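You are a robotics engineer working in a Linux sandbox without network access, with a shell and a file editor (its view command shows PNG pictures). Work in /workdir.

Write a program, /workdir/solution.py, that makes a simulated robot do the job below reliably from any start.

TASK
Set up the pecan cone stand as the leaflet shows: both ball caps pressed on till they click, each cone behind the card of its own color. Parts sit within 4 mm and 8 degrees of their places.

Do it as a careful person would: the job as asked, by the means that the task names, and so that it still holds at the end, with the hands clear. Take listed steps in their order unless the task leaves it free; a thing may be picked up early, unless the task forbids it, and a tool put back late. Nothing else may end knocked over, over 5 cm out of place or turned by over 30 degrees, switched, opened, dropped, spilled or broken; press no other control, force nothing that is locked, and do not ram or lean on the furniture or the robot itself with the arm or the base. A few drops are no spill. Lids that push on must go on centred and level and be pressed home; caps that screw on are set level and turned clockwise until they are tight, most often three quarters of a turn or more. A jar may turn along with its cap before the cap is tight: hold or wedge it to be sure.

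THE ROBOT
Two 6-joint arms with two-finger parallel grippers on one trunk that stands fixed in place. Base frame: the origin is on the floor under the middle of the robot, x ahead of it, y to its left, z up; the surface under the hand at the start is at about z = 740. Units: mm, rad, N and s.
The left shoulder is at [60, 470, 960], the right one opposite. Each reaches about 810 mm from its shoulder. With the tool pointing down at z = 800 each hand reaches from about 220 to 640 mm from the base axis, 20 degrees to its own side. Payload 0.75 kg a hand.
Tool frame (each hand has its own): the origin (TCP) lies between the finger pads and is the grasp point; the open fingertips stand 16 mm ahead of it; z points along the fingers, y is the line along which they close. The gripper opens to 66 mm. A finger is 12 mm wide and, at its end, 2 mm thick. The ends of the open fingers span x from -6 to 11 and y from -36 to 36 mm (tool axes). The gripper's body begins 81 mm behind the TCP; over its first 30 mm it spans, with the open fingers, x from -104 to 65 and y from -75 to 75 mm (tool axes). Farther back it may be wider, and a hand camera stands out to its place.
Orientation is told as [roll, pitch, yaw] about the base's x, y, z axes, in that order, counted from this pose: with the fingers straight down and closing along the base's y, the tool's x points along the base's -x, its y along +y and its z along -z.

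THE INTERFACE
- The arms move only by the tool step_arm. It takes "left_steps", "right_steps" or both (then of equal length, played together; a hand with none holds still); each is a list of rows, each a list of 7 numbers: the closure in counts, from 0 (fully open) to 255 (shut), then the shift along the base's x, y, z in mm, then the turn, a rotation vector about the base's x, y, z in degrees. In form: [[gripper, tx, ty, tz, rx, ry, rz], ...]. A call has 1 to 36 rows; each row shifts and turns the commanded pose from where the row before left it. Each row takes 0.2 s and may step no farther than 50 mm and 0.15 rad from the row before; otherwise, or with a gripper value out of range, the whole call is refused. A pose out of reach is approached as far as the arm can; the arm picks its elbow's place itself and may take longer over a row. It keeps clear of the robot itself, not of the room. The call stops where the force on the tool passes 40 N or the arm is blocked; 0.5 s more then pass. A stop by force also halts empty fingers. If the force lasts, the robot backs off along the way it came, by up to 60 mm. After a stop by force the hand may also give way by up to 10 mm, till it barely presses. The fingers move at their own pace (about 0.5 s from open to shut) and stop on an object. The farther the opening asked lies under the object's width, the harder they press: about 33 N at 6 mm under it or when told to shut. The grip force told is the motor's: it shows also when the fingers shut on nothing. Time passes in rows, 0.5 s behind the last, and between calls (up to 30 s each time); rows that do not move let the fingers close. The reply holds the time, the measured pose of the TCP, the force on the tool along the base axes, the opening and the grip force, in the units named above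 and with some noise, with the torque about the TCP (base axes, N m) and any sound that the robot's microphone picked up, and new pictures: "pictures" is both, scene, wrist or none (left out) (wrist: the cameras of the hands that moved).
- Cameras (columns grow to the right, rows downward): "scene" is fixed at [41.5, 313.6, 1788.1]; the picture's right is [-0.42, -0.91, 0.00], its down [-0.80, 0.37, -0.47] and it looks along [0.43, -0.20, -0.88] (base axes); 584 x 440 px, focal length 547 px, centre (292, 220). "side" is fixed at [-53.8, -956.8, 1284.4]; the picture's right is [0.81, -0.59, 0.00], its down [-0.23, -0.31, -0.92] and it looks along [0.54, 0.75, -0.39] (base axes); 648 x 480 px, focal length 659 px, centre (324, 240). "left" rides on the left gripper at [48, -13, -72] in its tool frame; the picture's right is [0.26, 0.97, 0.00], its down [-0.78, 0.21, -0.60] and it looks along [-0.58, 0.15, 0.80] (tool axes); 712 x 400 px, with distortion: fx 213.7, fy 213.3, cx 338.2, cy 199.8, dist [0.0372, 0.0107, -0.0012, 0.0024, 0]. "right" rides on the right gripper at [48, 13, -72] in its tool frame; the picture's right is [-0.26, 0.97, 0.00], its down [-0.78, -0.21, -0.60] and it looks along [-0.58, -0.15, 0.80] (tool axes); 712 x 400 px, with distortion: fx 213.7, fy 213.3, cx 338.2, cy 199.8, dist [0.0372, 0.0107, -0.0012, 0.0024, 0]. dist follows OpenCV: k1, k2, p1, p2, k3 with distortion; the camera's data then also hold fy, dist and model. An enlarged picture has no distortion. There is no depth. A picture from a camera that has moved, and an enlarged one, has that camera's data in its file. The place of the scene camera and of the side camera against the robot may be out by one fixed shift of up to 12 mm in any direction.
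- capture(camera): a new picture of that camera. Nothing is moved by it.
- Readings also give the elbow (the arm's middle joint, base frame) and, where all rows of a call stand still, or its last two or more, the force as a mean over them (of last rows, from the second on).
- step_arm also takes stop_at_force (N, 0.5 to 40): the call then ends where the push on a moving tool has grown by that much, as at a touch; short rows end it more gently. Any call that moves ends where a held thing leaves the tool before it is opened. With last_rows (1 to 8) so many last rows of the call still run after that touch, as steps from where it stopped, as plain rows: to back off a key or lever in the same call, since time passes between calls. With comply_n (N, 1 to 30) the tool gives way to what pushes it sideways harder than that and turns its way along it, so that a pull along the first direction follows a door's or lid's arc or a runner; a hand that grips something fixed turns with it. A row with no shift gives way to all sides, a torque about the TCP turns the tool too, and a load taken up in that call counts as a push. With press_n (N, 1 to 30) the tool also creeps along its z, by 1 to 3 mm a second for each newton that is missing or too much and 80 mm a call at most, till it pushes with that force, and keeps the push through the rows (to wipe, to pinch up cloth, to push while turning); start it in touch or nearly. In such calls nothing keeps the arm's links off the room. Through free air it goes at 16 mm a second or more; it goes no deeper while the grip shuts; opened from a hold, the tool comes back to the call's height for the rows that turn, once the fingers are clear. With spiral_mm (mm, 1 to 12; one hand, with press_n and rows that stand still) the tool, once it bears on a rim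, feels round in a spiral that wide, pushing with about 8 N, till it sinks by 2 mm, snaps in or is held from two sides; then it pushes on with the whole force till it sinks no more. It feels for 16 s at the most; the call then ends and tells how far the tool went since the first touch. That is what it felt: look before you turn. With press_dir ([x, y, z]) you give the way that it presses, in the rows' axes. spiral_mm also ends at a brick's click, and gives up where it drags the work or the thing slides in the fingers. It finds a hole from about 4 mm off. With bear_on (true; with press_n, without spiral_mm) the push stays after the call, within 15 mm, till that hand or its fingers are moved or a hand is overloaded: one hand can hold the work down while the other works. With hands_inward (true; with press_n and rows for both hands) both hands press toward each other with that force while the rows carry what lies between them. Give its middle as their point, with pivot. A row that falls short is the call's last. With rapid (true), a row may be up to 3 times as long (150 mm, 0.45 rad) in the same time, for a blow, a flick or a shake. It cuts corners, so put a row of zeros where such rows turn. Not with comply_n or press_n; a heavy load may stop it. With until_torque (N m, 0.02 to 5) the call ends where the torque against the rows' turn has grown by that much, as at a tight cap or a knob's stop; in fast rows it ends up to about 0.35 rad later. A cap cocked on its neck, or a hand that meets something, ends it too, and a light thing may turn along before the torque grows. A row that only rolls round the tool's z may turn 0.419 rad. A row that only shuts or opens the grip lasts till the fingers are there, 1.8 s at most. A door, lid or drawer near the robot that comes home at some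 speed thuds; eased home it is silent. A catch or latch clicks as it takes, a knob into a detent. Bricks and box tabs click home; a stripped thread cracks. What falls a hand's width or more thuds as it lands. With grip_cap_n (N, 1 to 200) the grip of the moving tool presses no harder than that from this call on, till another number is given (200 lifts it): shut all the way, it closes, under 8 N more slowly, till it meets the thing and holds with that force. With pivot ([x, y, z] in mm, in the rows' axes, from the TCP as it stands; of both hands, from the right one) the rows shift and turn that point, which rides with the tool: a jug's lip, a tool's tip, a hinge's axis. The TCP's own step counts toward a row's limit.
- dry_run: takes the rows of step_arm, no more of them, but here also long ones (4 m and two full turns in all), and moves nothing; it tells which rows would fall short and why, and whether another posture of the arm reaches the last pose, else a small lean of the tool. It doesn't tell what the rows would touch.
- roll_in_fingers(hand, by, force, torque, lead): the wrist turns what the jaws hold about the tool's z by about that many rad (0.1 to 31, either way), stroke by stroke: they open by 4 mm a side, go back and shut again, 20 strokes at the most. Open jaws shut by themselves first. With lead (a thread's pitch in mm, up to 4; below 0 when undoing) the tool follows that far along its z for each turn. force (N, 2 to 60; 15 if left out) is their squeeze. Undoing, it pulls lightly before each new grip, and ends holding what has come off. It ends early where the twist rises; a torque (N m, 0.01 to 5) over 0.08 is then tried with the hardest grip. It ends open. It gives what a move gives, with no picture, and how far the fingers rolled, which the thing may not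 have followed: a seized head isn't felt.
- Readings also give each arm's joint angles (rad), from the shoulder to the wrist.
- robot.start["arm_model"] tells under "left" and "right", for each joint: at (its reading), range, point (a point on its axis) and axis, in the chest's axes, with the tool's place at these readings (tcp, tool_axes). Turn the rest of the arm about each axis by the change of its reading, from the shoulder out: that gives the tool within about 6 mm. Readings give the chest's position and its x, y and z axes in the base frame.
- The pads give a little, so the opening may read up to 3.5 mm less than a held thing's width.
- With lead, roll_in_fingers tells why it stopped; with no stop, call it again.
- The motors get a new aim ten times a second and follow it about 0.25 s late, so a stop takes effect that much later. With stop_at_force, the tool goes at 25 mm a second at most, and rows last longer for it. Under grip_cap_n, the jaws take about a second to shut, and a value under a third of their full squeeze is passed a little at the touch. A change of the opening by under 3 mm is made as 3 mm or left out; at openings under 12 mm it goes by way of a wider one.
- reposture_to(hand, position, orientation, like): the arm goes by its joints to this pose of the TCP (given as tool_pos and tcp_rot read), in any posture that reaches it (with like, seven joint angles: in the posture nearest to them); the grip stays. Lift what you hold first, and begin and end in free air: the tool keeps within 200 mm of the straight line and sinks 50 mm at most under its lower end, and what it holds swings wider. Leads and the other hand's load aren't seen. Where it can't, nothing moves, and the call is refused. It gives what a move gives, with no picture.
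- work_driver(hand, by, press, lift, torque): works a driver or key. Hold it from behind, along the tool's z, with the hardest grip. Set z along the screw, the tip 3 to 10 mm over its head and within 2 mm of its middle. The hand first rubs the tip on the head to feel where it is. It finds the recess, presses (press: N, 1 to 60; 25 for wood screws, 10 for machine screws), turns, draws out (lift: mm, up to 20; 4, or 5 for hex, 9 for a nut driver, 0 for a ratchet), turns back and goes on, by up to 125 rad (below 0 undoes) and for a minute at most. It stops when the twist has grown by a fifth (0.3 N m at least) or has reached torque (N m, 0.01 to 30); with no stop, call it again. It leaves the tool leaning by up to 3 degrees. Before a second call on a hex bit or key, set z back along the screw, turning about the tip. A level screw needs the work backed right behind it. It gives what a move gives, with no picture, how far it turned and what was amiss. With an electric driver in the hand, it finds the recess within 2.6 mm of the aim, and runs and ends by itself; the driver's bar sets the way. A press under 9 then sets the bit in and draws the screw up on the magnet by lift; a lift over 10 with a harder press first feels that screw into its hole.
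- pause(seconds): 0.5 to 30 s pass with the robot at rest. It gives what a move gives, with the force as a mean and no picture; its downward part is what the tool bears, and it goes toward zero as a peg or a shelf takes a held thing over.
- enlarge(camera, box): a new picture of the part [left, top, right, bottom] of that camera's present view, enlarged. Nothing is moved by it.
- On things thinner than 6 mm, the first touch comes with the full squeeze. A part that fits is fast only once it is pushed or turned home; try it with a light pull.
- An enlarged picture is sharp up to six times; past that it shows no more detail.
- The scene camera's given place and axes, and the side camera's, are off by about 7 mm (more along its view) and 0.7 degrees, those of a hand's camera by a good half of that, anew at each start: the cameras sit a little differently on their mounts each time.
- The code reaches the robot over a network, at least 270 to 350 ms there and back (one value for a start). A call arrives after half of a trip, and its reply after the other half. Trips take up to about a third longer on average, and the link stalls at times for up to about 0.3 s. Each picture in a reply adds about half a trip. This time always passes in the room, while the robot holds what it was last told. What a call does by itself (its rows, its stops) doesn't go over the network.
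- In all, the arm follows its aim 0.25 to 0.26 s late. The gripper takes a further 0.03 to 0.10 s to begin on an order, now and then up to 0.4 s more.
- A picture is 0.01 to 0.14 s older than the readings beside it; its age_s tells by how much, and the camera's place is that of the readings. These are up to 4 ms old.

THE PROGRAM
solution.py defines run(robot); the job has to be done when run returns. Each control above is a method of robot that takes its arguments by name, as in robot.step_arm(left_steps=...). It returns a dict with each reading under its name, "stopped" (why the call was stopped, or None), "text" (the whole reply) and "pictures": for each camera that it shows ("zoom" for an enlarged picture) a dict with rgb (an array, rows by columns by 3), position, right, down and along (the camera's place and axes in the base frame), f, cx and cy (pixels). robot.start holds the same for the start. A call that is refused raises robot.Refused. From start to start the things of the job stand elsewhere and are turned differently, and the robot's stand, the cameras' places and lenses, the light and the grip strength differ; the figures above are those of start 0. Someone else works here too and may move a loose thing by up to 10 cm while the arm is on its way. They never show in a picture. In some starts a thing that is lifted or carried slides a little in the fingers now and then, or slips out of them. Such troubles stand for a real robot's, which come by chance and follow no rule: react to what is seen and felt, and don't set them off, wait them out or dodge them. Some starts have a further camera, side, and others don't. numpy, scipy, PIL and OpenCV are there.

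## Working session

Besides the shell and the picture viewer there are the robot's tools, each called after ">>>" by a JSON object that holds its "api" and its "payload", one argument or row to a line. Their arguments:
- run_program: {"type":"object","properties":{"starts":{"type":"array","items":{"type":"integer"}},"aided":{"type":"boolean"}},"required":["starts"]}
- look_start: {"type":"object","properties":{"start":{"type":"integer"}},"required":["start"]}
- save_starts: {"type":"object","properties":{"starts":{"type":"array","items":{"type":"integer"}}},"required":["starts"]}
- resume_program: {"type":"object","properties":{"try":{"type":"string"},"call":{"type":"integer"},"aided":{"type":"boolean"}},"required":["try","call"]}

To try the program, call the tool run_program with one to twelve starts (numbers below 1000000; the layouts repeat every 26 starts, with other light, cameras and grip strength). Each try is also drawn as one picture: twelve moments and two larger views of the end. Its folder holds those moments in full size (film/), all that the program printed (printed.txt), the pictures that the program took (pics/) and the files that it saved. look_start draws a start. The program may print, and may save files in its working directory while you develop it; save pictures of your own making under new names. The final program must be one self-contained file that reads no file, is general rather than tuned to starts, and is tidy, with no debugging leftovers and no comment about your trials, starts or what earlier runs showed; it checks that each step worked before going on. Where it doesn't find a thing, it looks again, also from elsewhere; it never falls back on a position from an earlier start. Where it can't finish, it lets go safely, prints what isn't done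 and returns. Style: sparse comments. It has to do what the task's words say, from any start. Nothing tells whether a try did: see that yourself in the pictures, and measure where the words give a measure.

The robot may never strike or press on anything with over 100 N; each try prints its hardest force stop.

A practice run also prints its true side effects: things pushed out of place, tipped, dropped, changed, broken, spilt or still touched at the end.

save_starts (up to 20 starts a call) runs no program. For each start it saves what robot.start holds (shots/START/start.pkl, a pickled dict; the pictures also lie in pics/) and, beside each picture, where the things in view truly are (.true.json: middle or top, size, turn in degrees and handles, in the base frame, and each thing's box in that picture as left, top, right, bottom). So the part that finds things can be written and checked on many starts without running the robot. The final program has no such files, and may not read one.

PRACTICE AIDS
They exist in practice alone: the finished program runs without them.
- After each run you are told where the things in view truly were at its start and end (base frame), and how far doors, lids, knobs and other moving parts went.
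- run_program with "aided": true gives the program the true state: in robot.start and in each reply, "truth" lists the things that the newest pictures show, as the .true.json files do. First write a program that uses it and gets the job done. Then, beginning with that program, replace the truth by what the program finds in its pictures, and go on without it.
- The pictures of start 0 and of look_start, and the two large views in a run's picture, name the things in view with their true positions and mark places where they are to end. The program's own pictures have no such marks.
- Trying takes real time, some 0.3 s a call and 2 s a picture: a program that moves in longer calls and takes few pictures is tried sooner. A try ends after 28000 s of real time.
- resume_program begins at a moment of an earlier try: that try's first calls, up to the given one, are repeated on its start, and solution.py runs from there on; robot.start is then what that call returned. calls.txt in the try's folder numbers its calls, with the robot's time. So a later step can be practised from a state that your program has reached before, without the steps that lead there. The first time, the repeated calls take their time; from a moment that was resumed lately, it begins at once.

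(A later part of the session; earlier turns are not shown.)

View /tmp/v.jpg

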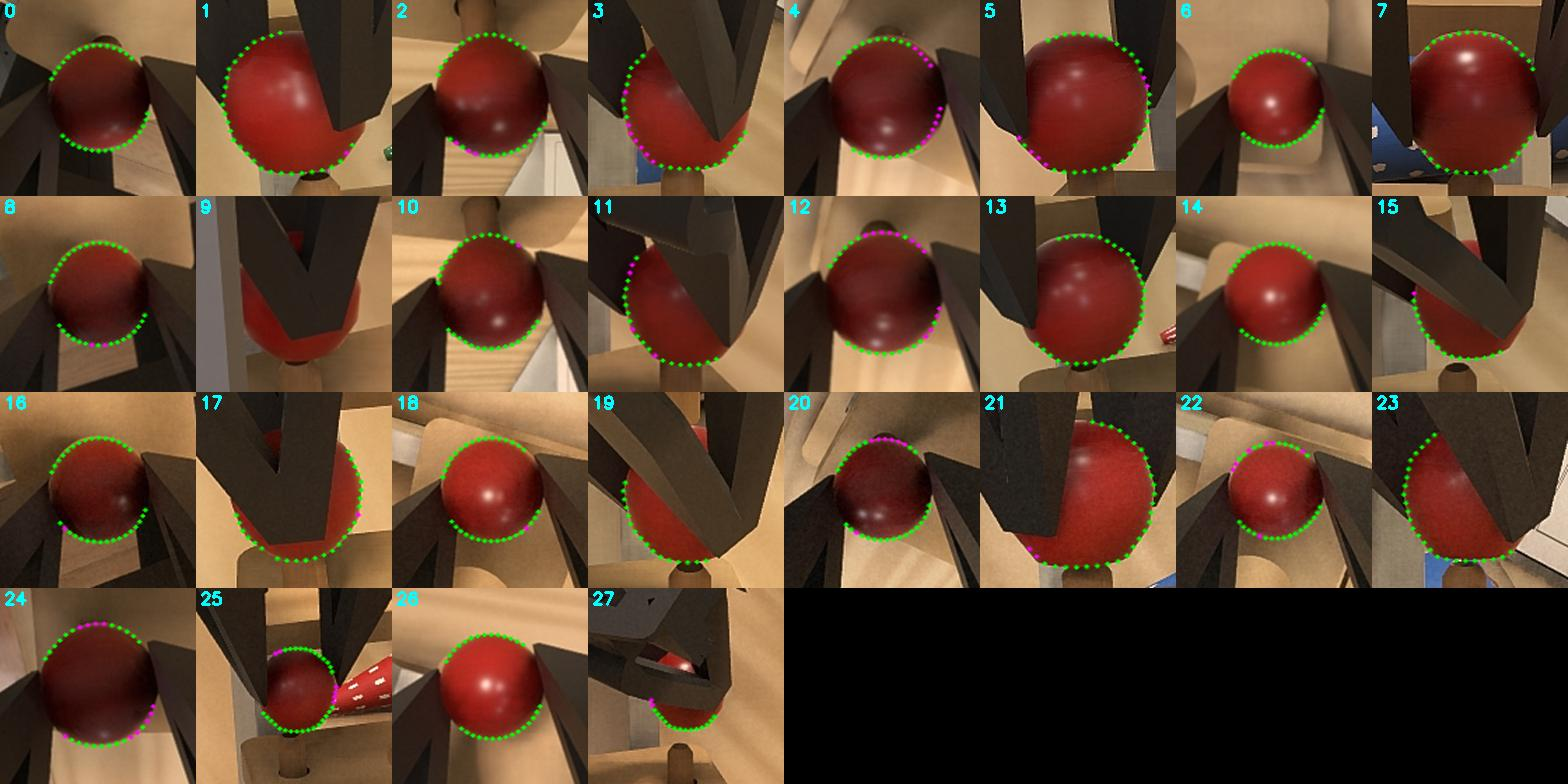

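```bash
cd /workdir && wc -l src/*.py && ls dev && cat dev/cfg.py dev/t6.py dev/mk.py
```

```text
   110 src/a_geom.py
   165 src/b_shape.py
   140 src/c_parts.py
   465 src/d_vision.py
   281 src/e_arm.py
   228 src/f_sight.py
   237 src/g_motion.py
   285 src/h_plan.py
   185 src/i_skill.py
   407 src/j_job.py
  2503 total
__pycache__
aims.py
basic.py
cal.pkl
cal.py
cfg.py
ckload.py
det.py
dimfit.py
dry.py
ed.py
fake.py
fb.py
fing.py
fitbench.py
hooks.py
j.py
kin.py
lib.py
logr.py
mk.py
mkscenes.py
mkscenes2.py
models0.py
off.py
replay.py
scenes.pkl
t1.py
t2.py
t3.py
t4.py
t5.py
t6.py
viz.py
ONLY=()
import hooks,os,traceback,re as _re
from hooks import say
_run=run
def run(robot):
    robot=hooks.install(globals(),robot); hooks.trace(globals())
    cfg={}; exec(open('/workdir/dev/cfg.py').read(),cfg)
    start=int(_re.search(r'start(\d+)',os.getcwd()).group(1))
    drops=dict(cfg.get('DROPS',{}).get(start,{})); ONLY=cfg.get('ONLY',())
    if isinstance(ONLY,dict): ONLY=ONLY.get(start,())
    for name in ('survey','bring_base','fill','inspect'):
        def wrapped(self,*a,f=getattr(Job,name),name=name):
            r=f(self,*a); hooks.checkpoint(self,a[0].name if a else name); return r
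        setattr(Job,name,wrapped)
    def drop(arm):
        say('TEST DROP',arm.held,'from',arm.held.T[:3,3].round(0)); thing,arm.held=arm.held,None
        arm.set_fingers(min(arm.width+14,66)); arm.set_fingers(0); arm.held=thing; arm.least_width=np.inf
        raise Trouble(f'the {thing} slipped out (test)')
    put_up=Job.put_up
    def put_up2(self,arm,place):
        share=drops.pop(place.name,None)
        if share is None: return put_up(self,arm,place)
        if share==0: drop(arm)
        def sweep(route,speed=38.0):
            del arm.sweep
            d=np.r_[0,np.cumsum(norm(np.diff(route,axis=0)*SWEEP,axis=1))]; k=np.searchsorted(d,share*d[-1]*.999)
            q=route[k-1]+(route[k]-route[k-1])*(share*d[-1]-d[k-1])/(d[k]-d[k-1]); arm.sweep(list(route[:k])+[q]); drop(arm)
        arm.sweep=sweep
        return put_up(self,arm,place)
    Job.put_up=put_up2
    init=Job.__init__
    def init2(self,robot):
        init(self,robot)
        if ONLY:
            every=self.places; only=[p for p in every if any(w in p.name for w in ONLY)]; fill=self.fill
            self.fill=lambda p: fill(p) if p in only else True
            self.inspect=lambda: True
    Job.__init__=init2
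    try: _run(robot)
    except Exception: say(traceback.format_exc()); print('CRASH',traceback.format_exc()[-200:])
"""mk.py [test file] : builds solution.py from src (+ a development tail)"""
import glob,sys
src=''.join(open(f).read() for f in sorted(glob.glob('/workdir/src/[a-z]_*.py')))
if len(sys.argv)>1: src+='\n\nimport sys; sys.path.insert(0,"/workdir/dev")\n'+open(sys.argv[1]).read()
compile(src,'solution.py','exec'); open('/workdir/solution.py','w').write(src); print(len(src.splitlines()),'lines')
```

```bash
cd /workdir && cat src/j_job.py
```

```text
# ---------------------------------------------------------------- the job

# for each kind: how deep it goes onto or into its place, how well it has to be lined up, and its play when there
FITS = {"board": (10, 0.8, spread((0.4, 0.5, 0.3), (0.2, 0.6, 0.3))),
        "shelf": (22, 1.0, spread((0.8, 0.5, 0.4), (0.3, 0.2, 0.3))),
        "cap": (12, 0.9, spread((0.8, 0.6, 1.0), 0.1)),
        "cone": (73, 1.0, spread((0.8, 0.8, 1.0), (2.0, 2.0, 0.1))),
        "post": (12, 0.9, spread((0.8, 0.6, 0.5), (0.6, 0.6, 0.1))),
        "sign": (14, 1.0, spread((1.2, 0.8, 0.5), (1.0, 0.2, 0.4))),
        "card": (7, 0.8, spread((0.4, 0.4, 0.7), (2.5, 0.5, 0.5)))}
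# the cones leave no room for the hand right above a card, so it goes in leaning forward, till the slot has pried it
# somewhat upright in the fingers, and drops the last bit
CARD_LEAN, CARD_PRY, CARD_DROP = rad(13), rad(4.5), 3.0


class Place:
    """Where a part belongs: on a point of one or two parts that are put up before it."""

    def __init__(self, name, kind, paint, *bearers):
        self.name, self.kind, self.paint, self.bearers, self.thing = name, kind, paint, bearers, None
        self.seat = at(*np.mean([apply(place.seat, point) for place, point in bearers], 0)) if bearers else np.eye(4)
        self.ground = bearers[0][0].ground if bearers else self

    def goal(self):
        points = [apply(place.thing.T, point) for place, point in self.bearers]
        along = points[1] - points[0] if len(points) == 2 else self.bearers[0][0].thing.T[:3, 0]
        return at(*np.mean(points, 0), np.arctan2(along[1], along[0]))

    def entry(self):
        return self.goal() @ pose(rx(CARD_LEAN), CARD_DROP * Z) if self.kind == "card" else self.goal()

    def surroundings(self):
        return surroundings(Thing(self.kind, T=raised(self.goal(), FITS[self.kind][0] / 2)), 30)

    def holds(self, thing, slack=1.0):
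        """Whether a thing sits well in this place."""
        point, lean = (np.array([0, 0, 5.0]), 9) if self.kind == "card" else (thing.shape.middle, 5)
        off = norm(apply(thing.T, point) - apply(self.goal(), point))
        high = abs(apply(thing.T, thing.shape.ends)[:, 2] - self.goal()[2, 3]).max()
        return off < 3.2 * slack and high < 2.8 * slack and (deg(tilt_of(thing.T)) < lean * slack or self.kind == "cap")


def leaflet_steps():
    """The base, and the places in the order of the leaflet."""
    base, ends = Place("base", "base", None), (("left", -END), ("right", END))
    rows = [(paint, COLOURS[paint]) for paint in ("blue", "green", "red")]
    boards = [Place(f"{end} end board", "board", None, (base, (u, 14, 6))) for end, u in ends]
    on_boards = lambda name, kind, point: [Place(f"{end} {name}", kind, None, (board, point))
                                           for (end, _), board in zip(ends, boards)]
    front = Place("front shelf", "shelf", None, *((board, (0, -36, 82)) for board in boards))
    back = Place("back shelf", "shelf", None, *((board, (0, 36, 110)) for board in boards))
    caps, posts = on_boards("ball cap", "cap", (0, -36, 92)), on_boards("sign post", "post", (0, 36, 120))
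    cones = lambda row, shelf: [Place(f"{paint} {row} cone", "cone", paint, (shelf, (u, 0, -63))) for paint, u in rows]
    sign = Place("sign", "sign", None, *((post, (0, 0, 71)) for post in posts))
    cards = [Place(f"{paint} card", "card", paint, (base, (u, -72, 6))) for paint, u in rows]
    return base, [*boards[::-1], front, back, *caps, *cones("back", back), *posts, sign, *cones("front", front), *cards]


class Job(Handler):
    def __init__(self, robot):
        super().__init__(robot)
        self.ground, self.places = leaflet_steps()
        self.troubles = 0

    @property
    def base(self):
        return self.ground.thing

    def left_at(self, place):
        return [t for t in self.things if t.on is self.base and t.seat is place.seat]

    def parts_for(self, place):
        """The parts that may be taken up for a place: the one that sits badly there, or else the loose ones."""
        if any(other.thing for other in self.places for bearer, _ in other.bearers if bearer is place):
            return []
        used = [t for t in self.family(self.base) if not t.fallen] + [other.thing for other in self.places]
        return self.left_at(place) or [t for t in self.all(place.kind, place.paint) if t not in used and self.family(t) == [t]]

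    def site_cost(self, poses):
        """How hard it would be to put the stand up with its base at each of the poses."""
        rack = self.all("rack")[0]
        near = min(self.arms.values(), key=lambda arm: norm(shoulder(arm.side) - rack.middle))
        overhang = self.edge - footprint(self.base, poses)[..., 0].min(1)
        costs = np.where((overhang < 55) & (poses[:, 0, 3] < 480), np.maximum(overhang, 0) / 60, np.inf)
        for place in self.places:
            if place.kind in ("board", "card", "shelf", "sign") and np.isfinite(costs).any():
                arm, grips, ok = near if place.kind in ("board", "card") else self.other(near), LIFTS[place.kind], costs < 9
                costs[ok] += Stances(self, arm, None, poses[ok] @ place.seat, grips, grips.rise).best.min(1)
                costs[~ok] = np.inf
        return costs

    def bring_base(self):
        """Does the next move that gets the base to where both arms can work on it; tells whether it is there."""
        self.empty_hands()
        if not self.all("base") or not self.all("rack"):
            raise Trouble("the base or the rack of parts isn't to be found")
        self.ground.thing = self.all("base")[0]
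        movable = [t for t in self.things if t.kind in ("shelf", "cap", "cone")]
        way = self.way_over_table(self.base, self.site_cost, movable)
        if way is None:
            raise Trouble("there is no way to get the base within reach")
        if len(way) == 1:
            return True
        prints = footprint(self.base, way[1:])
        blocking = [t for t in movable if floor_room(prints, [t]).min() < 10]
        if not blocking:
            self.slide(self.base, way)
            return False
        plans = []
        for thing in [self.family(t)[-1] for t in blocking]:
            place = next(p for p in self.places if p.kind == thing.kind and p.paint in (None, thing.paint))
            stops = self.stops(thing, [Thing("base", T=T) for T in way])
            plans.append((*self.by_table(self.stances(thing, [thing.T]), stops, self.stances(thing, [way[-1] @ place.seat])), thing))
        cost, arm, hold, stop, thing = min(plans, key=lambda plan: plan[0])
        if cost == np.inf:
            raise Trouble(f"the {thing} can't be got out of the way of the base")
        self.take(arm, thing, hold)
        self.lay(arm, stop)
        return False

    def fill(self, place):
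        """Does the next move that gets a part to its place; tells whether it is there."""
        if self.base not in self.things:
            raise Trouble("the stand isn't to be found")
        for arm in self.arms.values():
            if arm.held and self.troubles % 2 and not toppled(arm.held):
                return self.put_up(arm, place)
        self.empty_hands()
        if place.kind == "card":
            self.name_cards()
        return self.already_there(place) or self.fetch(place)

    def already_there(self, place):
        """Has a close look at what was left at a place or fell into it; tells whether that sits well."""
        for thing in self.all(place.kind, place.paint):
            if thing.fallen and place.holds(thing, 1.5):
                self.leave(thing, place)
        for thing in self.left_at(place):
            stances = self.stances(thing, [place.entry()])
            cost, arm, hold, _ = self.direct(stances, stances)
            if cost < np.inf:
                arm.set_fingers(LIFTS[thing.kind].opening)
                self.travel(arm, raised(place.entry() @ hold, LIFTS[thing.kind].rise))
                if self.settle(arm, place, thing):
                    return True
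        return False

    def fetch(self, place):
        """Carries a part to its place in one hand or from hand to hand, or else gets it to where that can be done."""
        ends_at = lambda thing, place: self.stances(thing, [place.entry()], FITS[place.kind][0] + 8)
        options = [(t, self.stances(t, [t.T], grips=lifts(t)), ends_at(t, place)) for t in self.parts_for(place)]
        if not options:
            raise Trouble(f"there is no part for the {place.name}")
        upright = [option for option in options if not toppled(option[0])]
        plans = [(*self.direct(starts, ends), thing) for thing, starts, ends in upright]
        if any(plan[0] < np.inf for plan in plans):
            _, arm, hold, _, thing = min(plans, key=lambda plan: plan[0])
            self.take(arm, thing, hold)
            return self.put_up(arm, place)
        for option in options:
            if taker := self.pass_on(*option):
                return self.put_up(taker, place)
        for thing, starts, ends in upright:
            cost, arm, hold, stop = self.by_table(starts, self.stops(thing), ends)
            if cost < np.inf:
                self.take(arm, thing, hold)
                self.lay(arm, stop)
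                return False
        thing, starts, ends = options[-1]
        if thing.kind == "card" and toppled(thing):
            for slot in [p for p in self.places if p.kind == "card" and not p.thing]:
                if taker := self.pass_on(thing, starts, ends_at(thing, slot)):
                    self.put_up(taker, slot)
                    slot.thing, thing.fallen = None, True
                    return False
        if thing.kind not in SLIDES or toppled(thing):
            raise Trouble(f"the {thing} can't be got to its place")
        worth = lambda poses: 3 * np.min([some.best.min(1) for some in self.stances(thing, poses)], 0)
        way = self.way_over_table(thing, worth)
        if way is None or len(way) == 1:
            return self.put_up(self.reach_for(thing, ends), place)
        self.slide(thing, way)
        return False

    def reach_for(self, thing, ends):
        """Tips a far sign into the fingers of one arm and hands it to the other; gives that arm."""
        starts = lambda tip: [Stances(self, arm, thing, [thing.T @ tip], FAR_OFF, 35, slant=0.9) for arm in self.arms.values()]
        for tip in sorted(TIPS, key=lambda tip: min(some.best.min() for some in starts(tip))):
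            if taker := self.pass_on(thing, starts(tip), ends, tip):
                return taker
        raise Trouble(f"the {thing} is out of reach")

    def pass_on(self, thing, starts, ends, tip=UPRIGHT):
        """Takes a thing up and hands it to the other arm, if that gets it to its end; gives that arm."""
        cost, arm, hold, meeting, holds = self.by_hand(thing, starts, ends)
        if cost == np.inf:
            return None
        self.take(arm, thing, hold, tip)
        self.hand_over(arm, meeting, holds)
        return self.other(arm)

    def put_up(self, arm, place):
        thing, grips, ground, (depth, tolerance, _) = arm.held, LIFTS[place.kind], place.ground.thing, FITS[place.kind]
        thing.berths.append(place.goal())
        self.best_stance(arm, [place.entry()], depth + 8)
        tool = lambda height: raised(place.entry(), height) @ inv(arm.grip)
        self.travel(arm, tool(depth + 15))
        self.watch_held(arm, place.surroundings(), [ground])
        if self.crowding(arm, thing, tool(0), grips, 0) == np.inf:
            raise Trouble(f"the {thing} sits awkwardly in the fingers")
        if place.kind == "cone":
            depth = 25
            arm.move(tool(depth + 20), speed=8)
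        ends = lambda: apply(arm.grip, thing.shape.ends)
        under = lambda height: arm.miss(tool(height), ends())[:, 2]
        look = lambda: self.watch_held(arm, place.surroundings(), [ground], 2)
        arm.snapped = entered = False
        for attempt in range(18):
            self.line_up(arm, lambda: tool(depth + 3), ends(), tolerance, look=look if entered or attempt % 3 == 0 else None)
            arm.move(tool(depth - (4.5 if place.kind == "card" else 6)), speed=2.5)
            entered = under(depth).min() > 2.2
            if entered and self.seat(arm, place, look):
                break
            for _ in range(3):
                arm.move(raised(arm.T, 3 + max(under(depth + 3).max(), 3)), speed=4)
                if under(depth + 3).max() < 0:
                    break
        else:
            raise Trouble(f"the {thing} doesn't go in")
        self.leave(thing, place)
        self.let_go(arm, grips)
        thing.fast = place.kind == "cap" and arm.snapped
        return self.settle(arm, place, thing)

    def leave(self, thing, place):
        depth, _, play = FITS[place.kind]
        thing.sit(place.ground.thing, place.seat, play, (0, 0, depth))
        if place.kind in ("cap", "card"):
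            thing.T = place.goal()

    def seat(self, arm, place, look):
        """Takes a part that has entered its place on down; tells whether it may be let go."""
        thing, goal = arm.held, place.goal()
        if place.kind == "cone":
            arm.move(raised(goal, 1) @ inv(arm.grip), speed=5)
            return True
        if place.kind == "card":
            pried = arm.grip @ twist(np.r_[0, 0, 0, -CARD_PRY * X], thing.pivot)
            arm.move(raised(place.entry(), -1) @ pose(rx(-CARD_PRY)) @ inv(pried), speed=3)
            look()
            return place.holds(thing, 2.0)
        arm.move(raised(goal, -2) @ inv(arm.grip), speed=5)
        if place.kind == "cap":
            if arm.snapped or place.holds(thing, 1.15) and self.press_home(arm, (9, 13, 16, 19)):
                return True
            look()
            # a cap that is half way down its peg rights itself when it is let go
            off = thing.middle - apply(place.goal(), thing.shape.middle)
            return norm(off[:2]) < 5 and -3.5 < off[2] < 7
        for force in (4, 7, 11):
            arm.push(force, force, force, 0, 0)
            if thing.T[2, 3] < goal[2, 3] + 1:
                break
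        look()
        return place.holds(thing, 1.3)

    def settle(self, arm, place, thing):
        """Looks at a part that was left at its place, and presses a cap that hasn't clicked; tells whether it sits well."""
        sure, = self.look([arm.name, *self.fixed], place.surroundings(), {thing: 3})
        if sure < 0.45 and not thing.fast:
            if sure < 0.3:
                self.lose(thing)
            raise Trouble(f"the {thing} isn't to be seen at its place")
        if place.kind == "cap" and not thing.fast:
            self.press_cap(arm, place, thing)
        if thing.fast or place.holds(thing):
            place.thing = thing
        return place.thing is not None

    def press_home(self, arm, forces):
        """Bears down harder and harder till a cap snaps on, or the fingers slide; tells whether it snapped."""
        lowest = arm.T[2, 3] - 4.5
        with suppress(Trouble):
            for force in forces:
                if arm.snapped or arm.T[2, 3] < lowest or arm.load > 26:
                    break
                arm.push(force, force, force)
        arm.push(0, 0)
        return arm.snapped

    def press_cap(self, arm, place, cap):
        """Presses a cap that sits on its peg with the tips of the fingers."""
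        arm.set_fingers(7)
        arm.snapped, R = False, arm.T[:3, :3]
        tool = lambda height: pose(R, apply(place.goal(), (0, 0, 23 + height)) - R @ TIP)
        for _ in range(3):
            self.line_up(arm, lambda: tool(7), [TIP], 1.0)
            arm.move(tool(-1), speed=2.5)
            self.press_home(arm, (9, 13, 16, 19, 22))
            arm.move(raised(arm.T, 25), speed=10)
            cap.fast = arm.snapped
            self.sight([arm.name, *self.fixed], place.surroundings(), {cap: 3, self.base: 3})
            if cap.fast or not place.holds(cap):
                break

    def set_aside(self, arm):
        """Lays the held thing on the table; what doesn't stand by itself goes back into the rack."""
        thing, rack = arm.held, Place("rack", "rack", None)
        if toppled(thing):
            self.put_down(arm)
        elif thing.kind in ("board", "card") and self.all("rack"):
            rack.thing = self.all("rack")[0]
            self.put_up(arm, Place("rack", thing.kind, thing.paint, (rack, thing.home)))
        else:
            poses, extra = self.free_spots(thing)
            self.lay(arm, self.best_stance(arm, poses, 0, extra))

    def put_down(self, arm):
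        """Lowers the held thing onto a free part of the table, however it sits in the fingers."""
        T = self.parks[arm.name]
        P = apply(T, np.vstack([apply(arm.grip, arm.held.shape.wires), TIP]))
        for spot in self.free_spots(arm.held)[0][::50]:
            with suppress(Trouble):
                self.travel(arm, at(*spot[:2, 3] - P[:, :2].mean(0), TABLE + 25 - P[:, 2].min()) @ T)
                arm.move(raised(arm.T, -23), speed=4)
                return self.let_go(arm, lifts(arm.held))

    def empty_hands(self):
        for arm in self.arms.values():
            if arm.held:
                self.set_aside(arm)

    def persist(self, move, *arguments):
        """Repeats a move, recovering from what goes wrong, till it tells that its step is done."""
        self.troubles, self.setbacks, upset = 0, [], False
        for _ in range(20):
            try:
                if upset:
                    self.recover()
                upset = False
                if move(*arguments):
                    return
            except (Trouble, self.robot.Refused) as trouble:
                print(f"{trouble}; looking again")
                self.troubles, upset = self.troubles + 1, True
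                self.setbacks += [arm.T for arm in self.arms.values()]
                if self.troubles > 8:
                    raise
        raise Trouble("many moves led nowhere")

    def inspect(self):
        """Looks the stand over from its front, and frees the places whose parts are amiss; tells whether none is."""
        arm = min(self.arms.values(), key=lambda arm: apply(inv(self.base.T), shoulder(arm.side))[1])
        self.park(self.other(arm))
        toward = deg(yaw_of(self.base.T)) + 90
        for back, height, lean in ((380, 250, 60), (330, 270, 55), (260, 250, 45), (160, 260, 20)):
            with suppress(Trouble):
                self.travel(arm, pointing(apply(self.base.T, (0, -back, height)), toward, lean, toward))
                break
        P = round_about(self.base.T[:3, 3], 130, 245)
        views = [self.snap(camera, P) for camera in (arm.name, *self.fixed)]
        self.park(arm)
        views += [self.snap(camera, P) for camera in self.fixed]
        self.fit(views, {self.base: 2})
        amiss = []
        for place in self.places:
            thing = place.thing
            others = [t for t in self.things if t is not thing]
            sure = support([Trace(view, [thing], others) for view in views])
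            if not place.holds(thing, 1.2) if sure > 0.4 else share_shown(views, [thing], others) > 0.3:
                amiss.append(place)
        for place in amiss:
            print(f"the {place.name} seems out of place")
            place.thing = None
        return not amiss

    def assemble(self):
        self.persist(self.survey)
        self.persist(self.bring_base)
        for _ in range(3):
            for place in self.places:
                if not place.thing:
                    self.persist(self.fill, place)
            if self.inspect():
                return

    def stand_down(self):
        """Lets go of everything and gets the hands clear."""
        for move in (self.back_off, self.set_aside, self.put_down, self.park):
            for arm in self.arms.values():
                if arm.held or move in (self.back_off, self.park):
                    with suppress(Trouble, self.robot.Refused):
                        move(arm)


def run(robot):
    job = Job(robot)
    try:
        job.assemble()
    except (Trouble, robot.Refused) as trouble:
        print(f"giving up: {trouble}")
        job.stand_down()
    undone = [place.name for place in job.places if not place.thing]
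    undone += [f"the click of the {p.name}" for p in job.places if p.kind == "cap" and p.thing and not p.thing.fast]
    print("not done: " + ", ".join(undone) if undone else "the stand is set up")
```

```bash
cd /workdir && cat src/h_plan.py
```

```text
# ---------------------------------------------------------------- holds

def pinch(point, closing, approach):
    R = np.column_stack([np.cross(closing, approach), closing, approach])
    return pose(R, point - R @ TIP)


class Grips:
    """The ways to hold a kind of thing, as tool poses in its frame; turns leave the thing looking the same."""

    def __init__(self, kind, closing, width, opening, rise, points, leans, turns=1, past=0.0, force=200, ups=(Z,)):
        self.closing, self.width, self.opening, self.rise, self.force = closing, width, opening, rise, force
        self.turns = np.array([at(yaw=2 * np.pi * k / turns) for k in range(turns)])
        hand, thing = arm_bodies(1)[2], Thing(kind)
        half = thing.shape.box_half @ abs(ups[0])
        # to get hold of something very thin, the fingertips have to go on down till they touch what it lies on
        self.sink = 3.3 * (half < 2)
        poses, costs = [], []
        for (point, cost), up, lean, sense in product(points, ups, rad(leans), (1, -1)):
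            approach = rot(closing * lean) @ -up
            lift = 5 * abs(np.sin(lean)) * ((point - thing.shape.middle) @ up + half < 4)
            hand.T = pinch(point + past * approach + lift * up, sense * closing, approach)
            if gap(hand, thing, 10) > 6:
                poses.append(hand.T)
                costs.append(cost + 0.6 * lean ** 2)
        self.poses, self.costs = np.array(poses), np.array(costs)


def both_ways(most, step):
    return np.arange(-most, most + 1, step)


LIFTS = {
    "board": Grips("board", X, 10, 22, 50, [((0, 5, 66), 0), ((0, 25, 88), 0.3), ((0, -20, 66), 0.3)], both_ways(50, 10)),
    "shelf": Grips("shelf", Y, 54, 66, 30, [((0, 0, 2.5), 0)], both_ways(40, 10), turns=2),
    "cap": Grips("cap", Y, 23.6, 36, 35, [((0, 0, 10.9), 0)], range(0, 51, 10), turns=24, past=4),
    "cone": Grips("cone", Y, 41, 58, 40, [((0, 0, 95), 0)], range(20, 111, 10), turns=24, past=5, force=12),
    "post": Grips("post", Y, 18, 32, 40, [((0, 0, 60), 0)], range(0, 91, 10), turns=24, past=5),
    "sign": Grips("sign", Y, 16, 34, 35, [((x, 0, 26), abs(x) / 40) for x in (-50, -25, 0, 25, 50)], both_ways(60, 15)),
    "card": Grips("card", Y, 2, 14, 25, [((0, 0, 35), 0)], both_ways(30, 10))}
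# a sign that stands far off and across the arms' way is taken with the hand leaning over it, which tips it into the fingers
FAR_OFF = Grips("sign", Y, 16, 50, 35, [((x, 0, 26), abs(x) / 30) for x in both_ways(100, 25)], both_ways(60, 15))
TIPS = [twist(np.r_[0, 4 * np.sin(angle), 0, angle * X], 26 * Z) for angle in rad(both_ways(55, 10))]
LIFTS["sign"].turns = FAR_OFF.turns = LIFTS["shelf"].turns
# what has toppled is taken by its edges, and passed to the other hand
EDGES = {
    "board": Grips("board", Y, 58, 66, 35, [((0, 35, 95), 0)], both_ways(45, 15), ups=(X, -X)),
    "sign": Grips("sign", Z, 44, 60, 35, [((x, 0, 22), abs(x) / 60) for x in (-50, 0, 50)], both_ways(45, 15), past=3, ups=(Y,)),
    "card": Grips("card", X, 56, 66, 25, [((0, 1.5, 16), 0)], both_ways(20, 10), force=8, ups=(Y,))}
SLIDES = {
    "base": Grips("base", X, 10.4, 17.5, 35, [((u, v, 9), abs(v) / 200) for u in (-122.8, 122.8) for v in (-36, 0, 62)],
                  both_ways(45, 15)),
    "sign": Grips("sign", Y, 16, 40, 35, [((x, 0, 24), abs(x) / 200) for x in (-112, -70, 70, 112)], both_ways(60, 15))}


def toppled(thing):
    return thing.rest > 0 and thing.kind in EDGES


def lifts(thing):
    return (EDGES if toppled(thing) else LIFTS)[thing.kind]


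def strain(arm, T):
    """How near to their limits tool poses bring the joints; infinite beyond them."""
    q = inverse(arm.side, T) - arm.errors[:6]
    spare = np.minimum(q - LOW, HIGH - q)
    return np.where(spare.min(-1) > 0.04, 6 * (np.maximum(0.4 - spare, 0) ** 2).sum(-1), np.inf)


class Stances:
    """What it costs an arm to hold a thing at each of many poses, by grip and turn; room is checked on demand."""

    def __init__(self, cell, arm, thing, poses, grips, rise, extra=0.0, slant=0.3):
        self.cell, self.arm, self.thing, self.poses, self.grips, self.rise = cell, arm, thing, np.array(poses), grips, rise
        self.holds = grips.turns[None] @ grips.poses[:, None]
        tools = self.poses[0] @ self.holds
        fit = (abs(tools[..., 2, 1]) <= slant) & (tools[..., 2, 2] < 0.2)
        crooked = 0.5 * (tools[fit][:, 2, 1] / slant) ** 2
        tools = self.poses[:, None] @ self.holds[fit]
        self.cost = np.full((len(poses),) + fit.shape, np.inf)
        self.cost[:, fit] = (strain(arm, tools) + strain(arm, raised(tools, rise + 8))) / 2 + crooked
        self.cost += np.reshape(extra, (-1, 1, 1)) + grips.costs[:, None] / 2
        self.best, self.checked = self.cost.min(2), set()

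    def hold(self, p, g):
        return self.holds[g, self.cost[p, g].argmin()]

    def confirm(self, p, g):
        """Whether the best turn for this pose and grip is known to have room; else its cost is put right."""
        key = p, g, self.cost[p, g].argmin()
        if key in self.checked:
            return True
        self.checked.add(key)
        self.cost[key] += self.cell.crowding(self.arm, self.thing, self.poses[p] @ self.holds[key[1:]], self.grips, self.rise)
        self.best[p, g] = self.cost[p, g].min()
        return False


def resting(x, y, yaw, level=TABLE):
    """Many poses on a level."""
    T = np.zeros(np.shape(x) + (4, 4)) + at(z=level)
    T[..., 0, 0], T[..., 0, 1], T[..., 0, 3] = np.cos(yaw), -np.sin(yaw), x
    T[..., 1, 0], T[..., 1, 1], T[..., 1, 3] = np.sin(yaw), np.cos(yaw), y
    return T


def footprint(thing, poses):
    """For many poses of a thing, points that cover what it takes up of the table."""
    P = np.vstack(thing.shape.corners)
    outline = P[ConvexHull(apply(poses[0], P)[:, :2]).vertices]
    rim = np.vstack([np.linspace(a, b, int(norm(b - a) / 14) + 1, endpoint=False)
                     for a, b in zip(outline, np.roll(outline, 1, 0))])
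    P = np.vstack([rim[::k] * share + outline.mean(0) * (1 - share) for k, share in ((1, 1), (2, 0.7), (3, 0.4), (9, 0.1))])
    return P @ poses[:, :2, :3].transpose(0, 2, 1) + poses[:, None, :2, 3]


def floor_room(prints, things):
    """The least distance on the table between each footprint and the things."""
    free = np.ones((600, 400), np.uint8)
    cells = lambda P: np.round((P + [0, 900]) / 3).astype(np.int32)
    for thing in things:
        for corners in thing.shape.corners:
            cv2.fillConvexPoly(free, cv2.convexHull(cells(apply(thing.T, corners)[:, :2])), 0)
    cell = np.clip(cells(prints), 0, [399, 599])
    return 3 * np.minimum(cv2.distanceTransform(free, cv2.DIST_L2, 5), 99)[cell[..., 1], cell[..., 0]].min(-1)


# ---------------------------------------------------------------- plans

class Planner(Cell):
    """Works out which arm takes a thing how, and where it goes next."""

    def __init__(self, robot):
        super().__init__(robot)
        # tool poses at which something went wrong in the present step
        self.setbacks = []

    def crowding(self, arm, thing, tool, grips, rise):
        """What the lack of room for the open hand costs at a tool pose and above it, and what a setback there does."""
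        others, room = self.obstacles(thing)[:-1], 12.0
        least = -2.5 * (thing is arm.held)
        for height in (0, rise / 2, rise):
            q = arm.solve(raised(tool, height))
            if q is None:
                return np.inf
            room = self.room(arm, q, grips.opening, others, room)
            if room < least or any(gap(part, self.table, 20) < part.margin for part in arm.ghosts[2:4]):
                return np.inf
        again = sum(norm(untwist(tool @ inv(T), T[:3, 3]) * [1, 1, 0.2, 100, 100, 100]) < 14 for T in self.setbacks)
        return (1 - room / 12) ** 2 + 0.8 * again

    def stances(self, thing, poses, rise=0.0, extra=0.0, grips=None):
        grips = grips or LIFTS[thing.kind]
        return [Stances(self, arm, thing, poses, grips, max(rise, grips.rise), extra) for arm in self.arms.values()]

    def direct(self, starts, ends):
        """The cheapest carry by one arm: cost, arm, hold, and the pose of the thing at its end."""
        for _ in range(3000):
            costs = np.array([a.best[0] + b.best for a, b in zip(starts, ends)])
            k, p, g = np.unravel_index(costs.argmin(), costs.shape)
            if costs[k, p, g] == np.inf:
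                break
            if starts[k].confirm(0, g) and ends[k].confirm(p, g):
                return costs[k, p, g], starts[k].arm, starts[k].hold(0, g), ends[k].poses[p]
        return np.inf, None, None, None

    def by_table(self, starts, stops, ends):
        """The cheapest carry to a stop from which another carry leads to the end; given like a direct one."""
        for _ in range(3000):
            first, second = (np.hstack([a.best[0] + b.best for a, b in zip(some, stops)]) for some in (starts, ends))
            costs = first.min(1) + second.min(1)
            p = costs.argmin()
            if costs[p] == np.inf:
                break
            (k, g), (j, h) = (divmod(leg[p].argmin(), leg.shape[1] // 2) for leg in (first, second))
            if starts[k].confirm(0, g) and ends[j].confirm(0, h) and stops[k].confirm(p, g) and stops[j].confirm(p, h):
                return costs[p], starts[k].arm, starts[k].hold(0, g), stops[k].poses[p]
        return np.inf, None, None, None

    def by_hand(self, thing, starts, ends):
        """The cheapest way from hand to hand: cost, giver, its hold, the pose of the thing, and the holds of both."""
        x, y, z, yaw = np.mgrid[290:400:50, -140:61:100, 1010:1071:60, 0:360:30].reshape(4, -1)
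        poses = resting(x, y, rad(yaw)) @ pose(between(UPRIGHT, RESTS[thing.kind][thing.rest][0], 0.5 * toppled(thing))[:3, :3])
        poses[:, 2, 3] = z
        given, taken = copy(starts[0].grips), copy(ends[0].grips)
        given.turns = taken.turns = given.turns[:1]
        aloft = lambda some, grips: some.best[0] + Stances(self, some.arm, thing, poses, grips, 10,
                                                           slant=0.8 if toppled(thing) else 0.3).best
        costs = np.array([aloft(starts[k], given)[:, :, None] + aloft(ends[1 - k], taken)[:, None] for k in (0, 1)])
        tips = [grips.poses[:, :3, :3] @ TIP + grips.poses[:, :3, 3] for grips in (given, taken)]
        costs[..., norm(tips[0][:, None] - tips[1], axis=2) < 40 * (not toppled(thing))] = np.inf
        for _ in range(1500):
            k, p, g, h = np.unravel_index(costs.argmin(), costs.shape)
            if costs[k, p, g, h] == np.inf:
                break
            for some, index, part in ((starts[k], g, costs[k, :, g]), (ends[1 - k], h, costs[k, :, :, h])):
                before = some.best[0, index]
                if not some.confirm(0, index):
                    part += some.best[0, index] - before
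                    break
            else:
                giver, taker, holds = starts[k].arm, ends[1 - k].arm, (given.poses[g], taken.poses[h])
                others, load = self.obstacles(thing), (thing.shape, inv(holds[0]))
                for away, before in ((0, 0), (0, 45), (60, 0)):
                    q, other = giver.solve(backed(poses[p] @ holds[0], away)), taker.solve(backed(poses[p] @ holds[1], before))
                    if q is None or other is None:
                        break
                    hands = self.hand_at(giver, q, given.width), self.hand_at(taker, other, taken.opening)
                    if min(gap(a, b, 15) for a, b in product(*hands)) < 15:
                        costs[:, :, g, h] = np.inf
                        break
                    if min(self.room(taker, other, taken.opening, giver.ghosts + others, 5),
                           self.room(giver, q, given.opening, others, 5, load)) < 5:
                        break
                else:
                    return costs[k, p, g, h], giver, starts[k].hold(0, g), poses[p], holds
                costs[k, p, g, h] = np.inf
        return np.inf, None, None, None, None

    def hand_at(self, arm, q, width):
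        arm.place(arm.ghosts, q, width)
        return arm.ghosts[:3]

    def stops(self, thing, keep_clear=()):
        poses, extra = self.free_spots(thing, keep_clear)
        return self.stances(thing, poses, extra=extra)

    def free_spots(self, thing, keep_clear=()):
        """Poses in which a thing can be laid down on the table, or a shelf on the other one, and what each costs."""
        rest, period = RESTS[thing.kind][0]
        x, y, yaw = np.mgrid[int(self.edge):660:18, -440:441:22, 0:period:15].reshape(3, -1)
        poses = resting(x, y, rad(yaw)) @ rest
        prints = footprint(thing, poses)
        room = floor_room(prints, self.obstacles(*self.family(thing))[:-1] + list(keep_clear))
        extra = np.where(room > 14, (np.maximum(45 - room, 0) / 30) ** 2, np.inf)
        extra += np.where(prints[..., 0].min(1) > self.edge + 6, 0, np.inf)
        extra += norm(poses[:, :2, 3] - thing.T[:2, 3], axis=1) / 1500
        for other in self.all("shelf") * (thing.kind == "shelf"):
            if other is not thing and self.family(other) == [other] and other.on is None:
                # set off to one side, so that the fingers can't catch both
                tops = np.array([other.T @ at(y=y, z=10) for y in (-11, 11)])
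                clear = floor_room(footprint(thing, tops), keep_clear) > 10
                poses, extra = np.vstack([poses, tops]), np.r_[extra, np.where(clear, -1.0, np.inf)]
        pick = np.argsort(extra)[:min(np.isfinite(extra).sum(), 2500)]
        if not len(pick):
            raise Trouble(f"there is no room to lay the {thing} down")
        return poses[pick], extra[pick]

    def way_over_table(self, thing, worth, movable=()):
        """Poses through which a thing can be slid to where worth, a cost of poses, is least."""
        here = np.r_[thing.T[:2, 3], yaw_of(thing.T)]
        steps = np.mgrid[-24:5, -16:17, 0:36]
        nodes = steps.reshape(3, -1).T * [15, 15, rad(10)] + here
        poses = resting(*nodes.T)
        start = np.flatnonzero(~steps.any(0).ravel())[0]
        prints = footprint(thing, poses)
        room = floor_room(prints, self.obstacles(thing, *movable)[:-1])
        toll = 1 + (np.maximum(28 - room, 0) / 8) ** 2
        for other in movable:
            toll += {"shelf": 0.3, "cap": 1.0}.get(other.kind, 4.0) * (floor_room(prints, [other]) < 14)
        free = np.flatnonzero((room >= min(9, room[start] - 1)) & (nodes[:, 0] >= min(self.edge + 60, here[0])))
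        tools = poses[free, None] @ SLIDES[thing.kind].poses
        holdable = np.zeros((len(nodes), 2 * tools.shape[1]), bool)
        holdable[free] = np.hstack([np.isfinite(strain(arm, tools)) for arm in self.arms.values()])
        links = []
        for step in np.delete(np.mgrid[-1:2, -1:2, -1:2].reshape(3, -1).T, 13, 0):
            ahead = np.ravel_multi_index((np.array(np.unravel_index(free, steps.shape[1:])).T + step).T, steps.shape[1:],
                                         mode=("clip", "clip", "wrap"))
            ok = (holdable[free] & holdable[ahead]).any(1) & (ahead != free)
            links.append(np.c_[free, ahead, 0.02 * norm(step) * (toll[free] + toll[ahead]) / 2][ok])
        a, b, length = np.vstack(links).T
        graph = csr_array((length, (a.astype(np.int32), b.astype(np.int32))), shape=(len(nodes),) * 2)
        costs, before = dijkstra(graph, indices=start, return_predecessors=True)
        reached = np.isfinite(costs)
        costs[reached] += worth(poses[reached]) + 0.15 * toll[reached]
        costs[start] -= 0.3
        way = [costs.argmin()]
        if costs[way[0]] == np.inf:
            return None
        while way[0] != start:
            way.insert(0, before[way[0]])
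        return poses[way]
```

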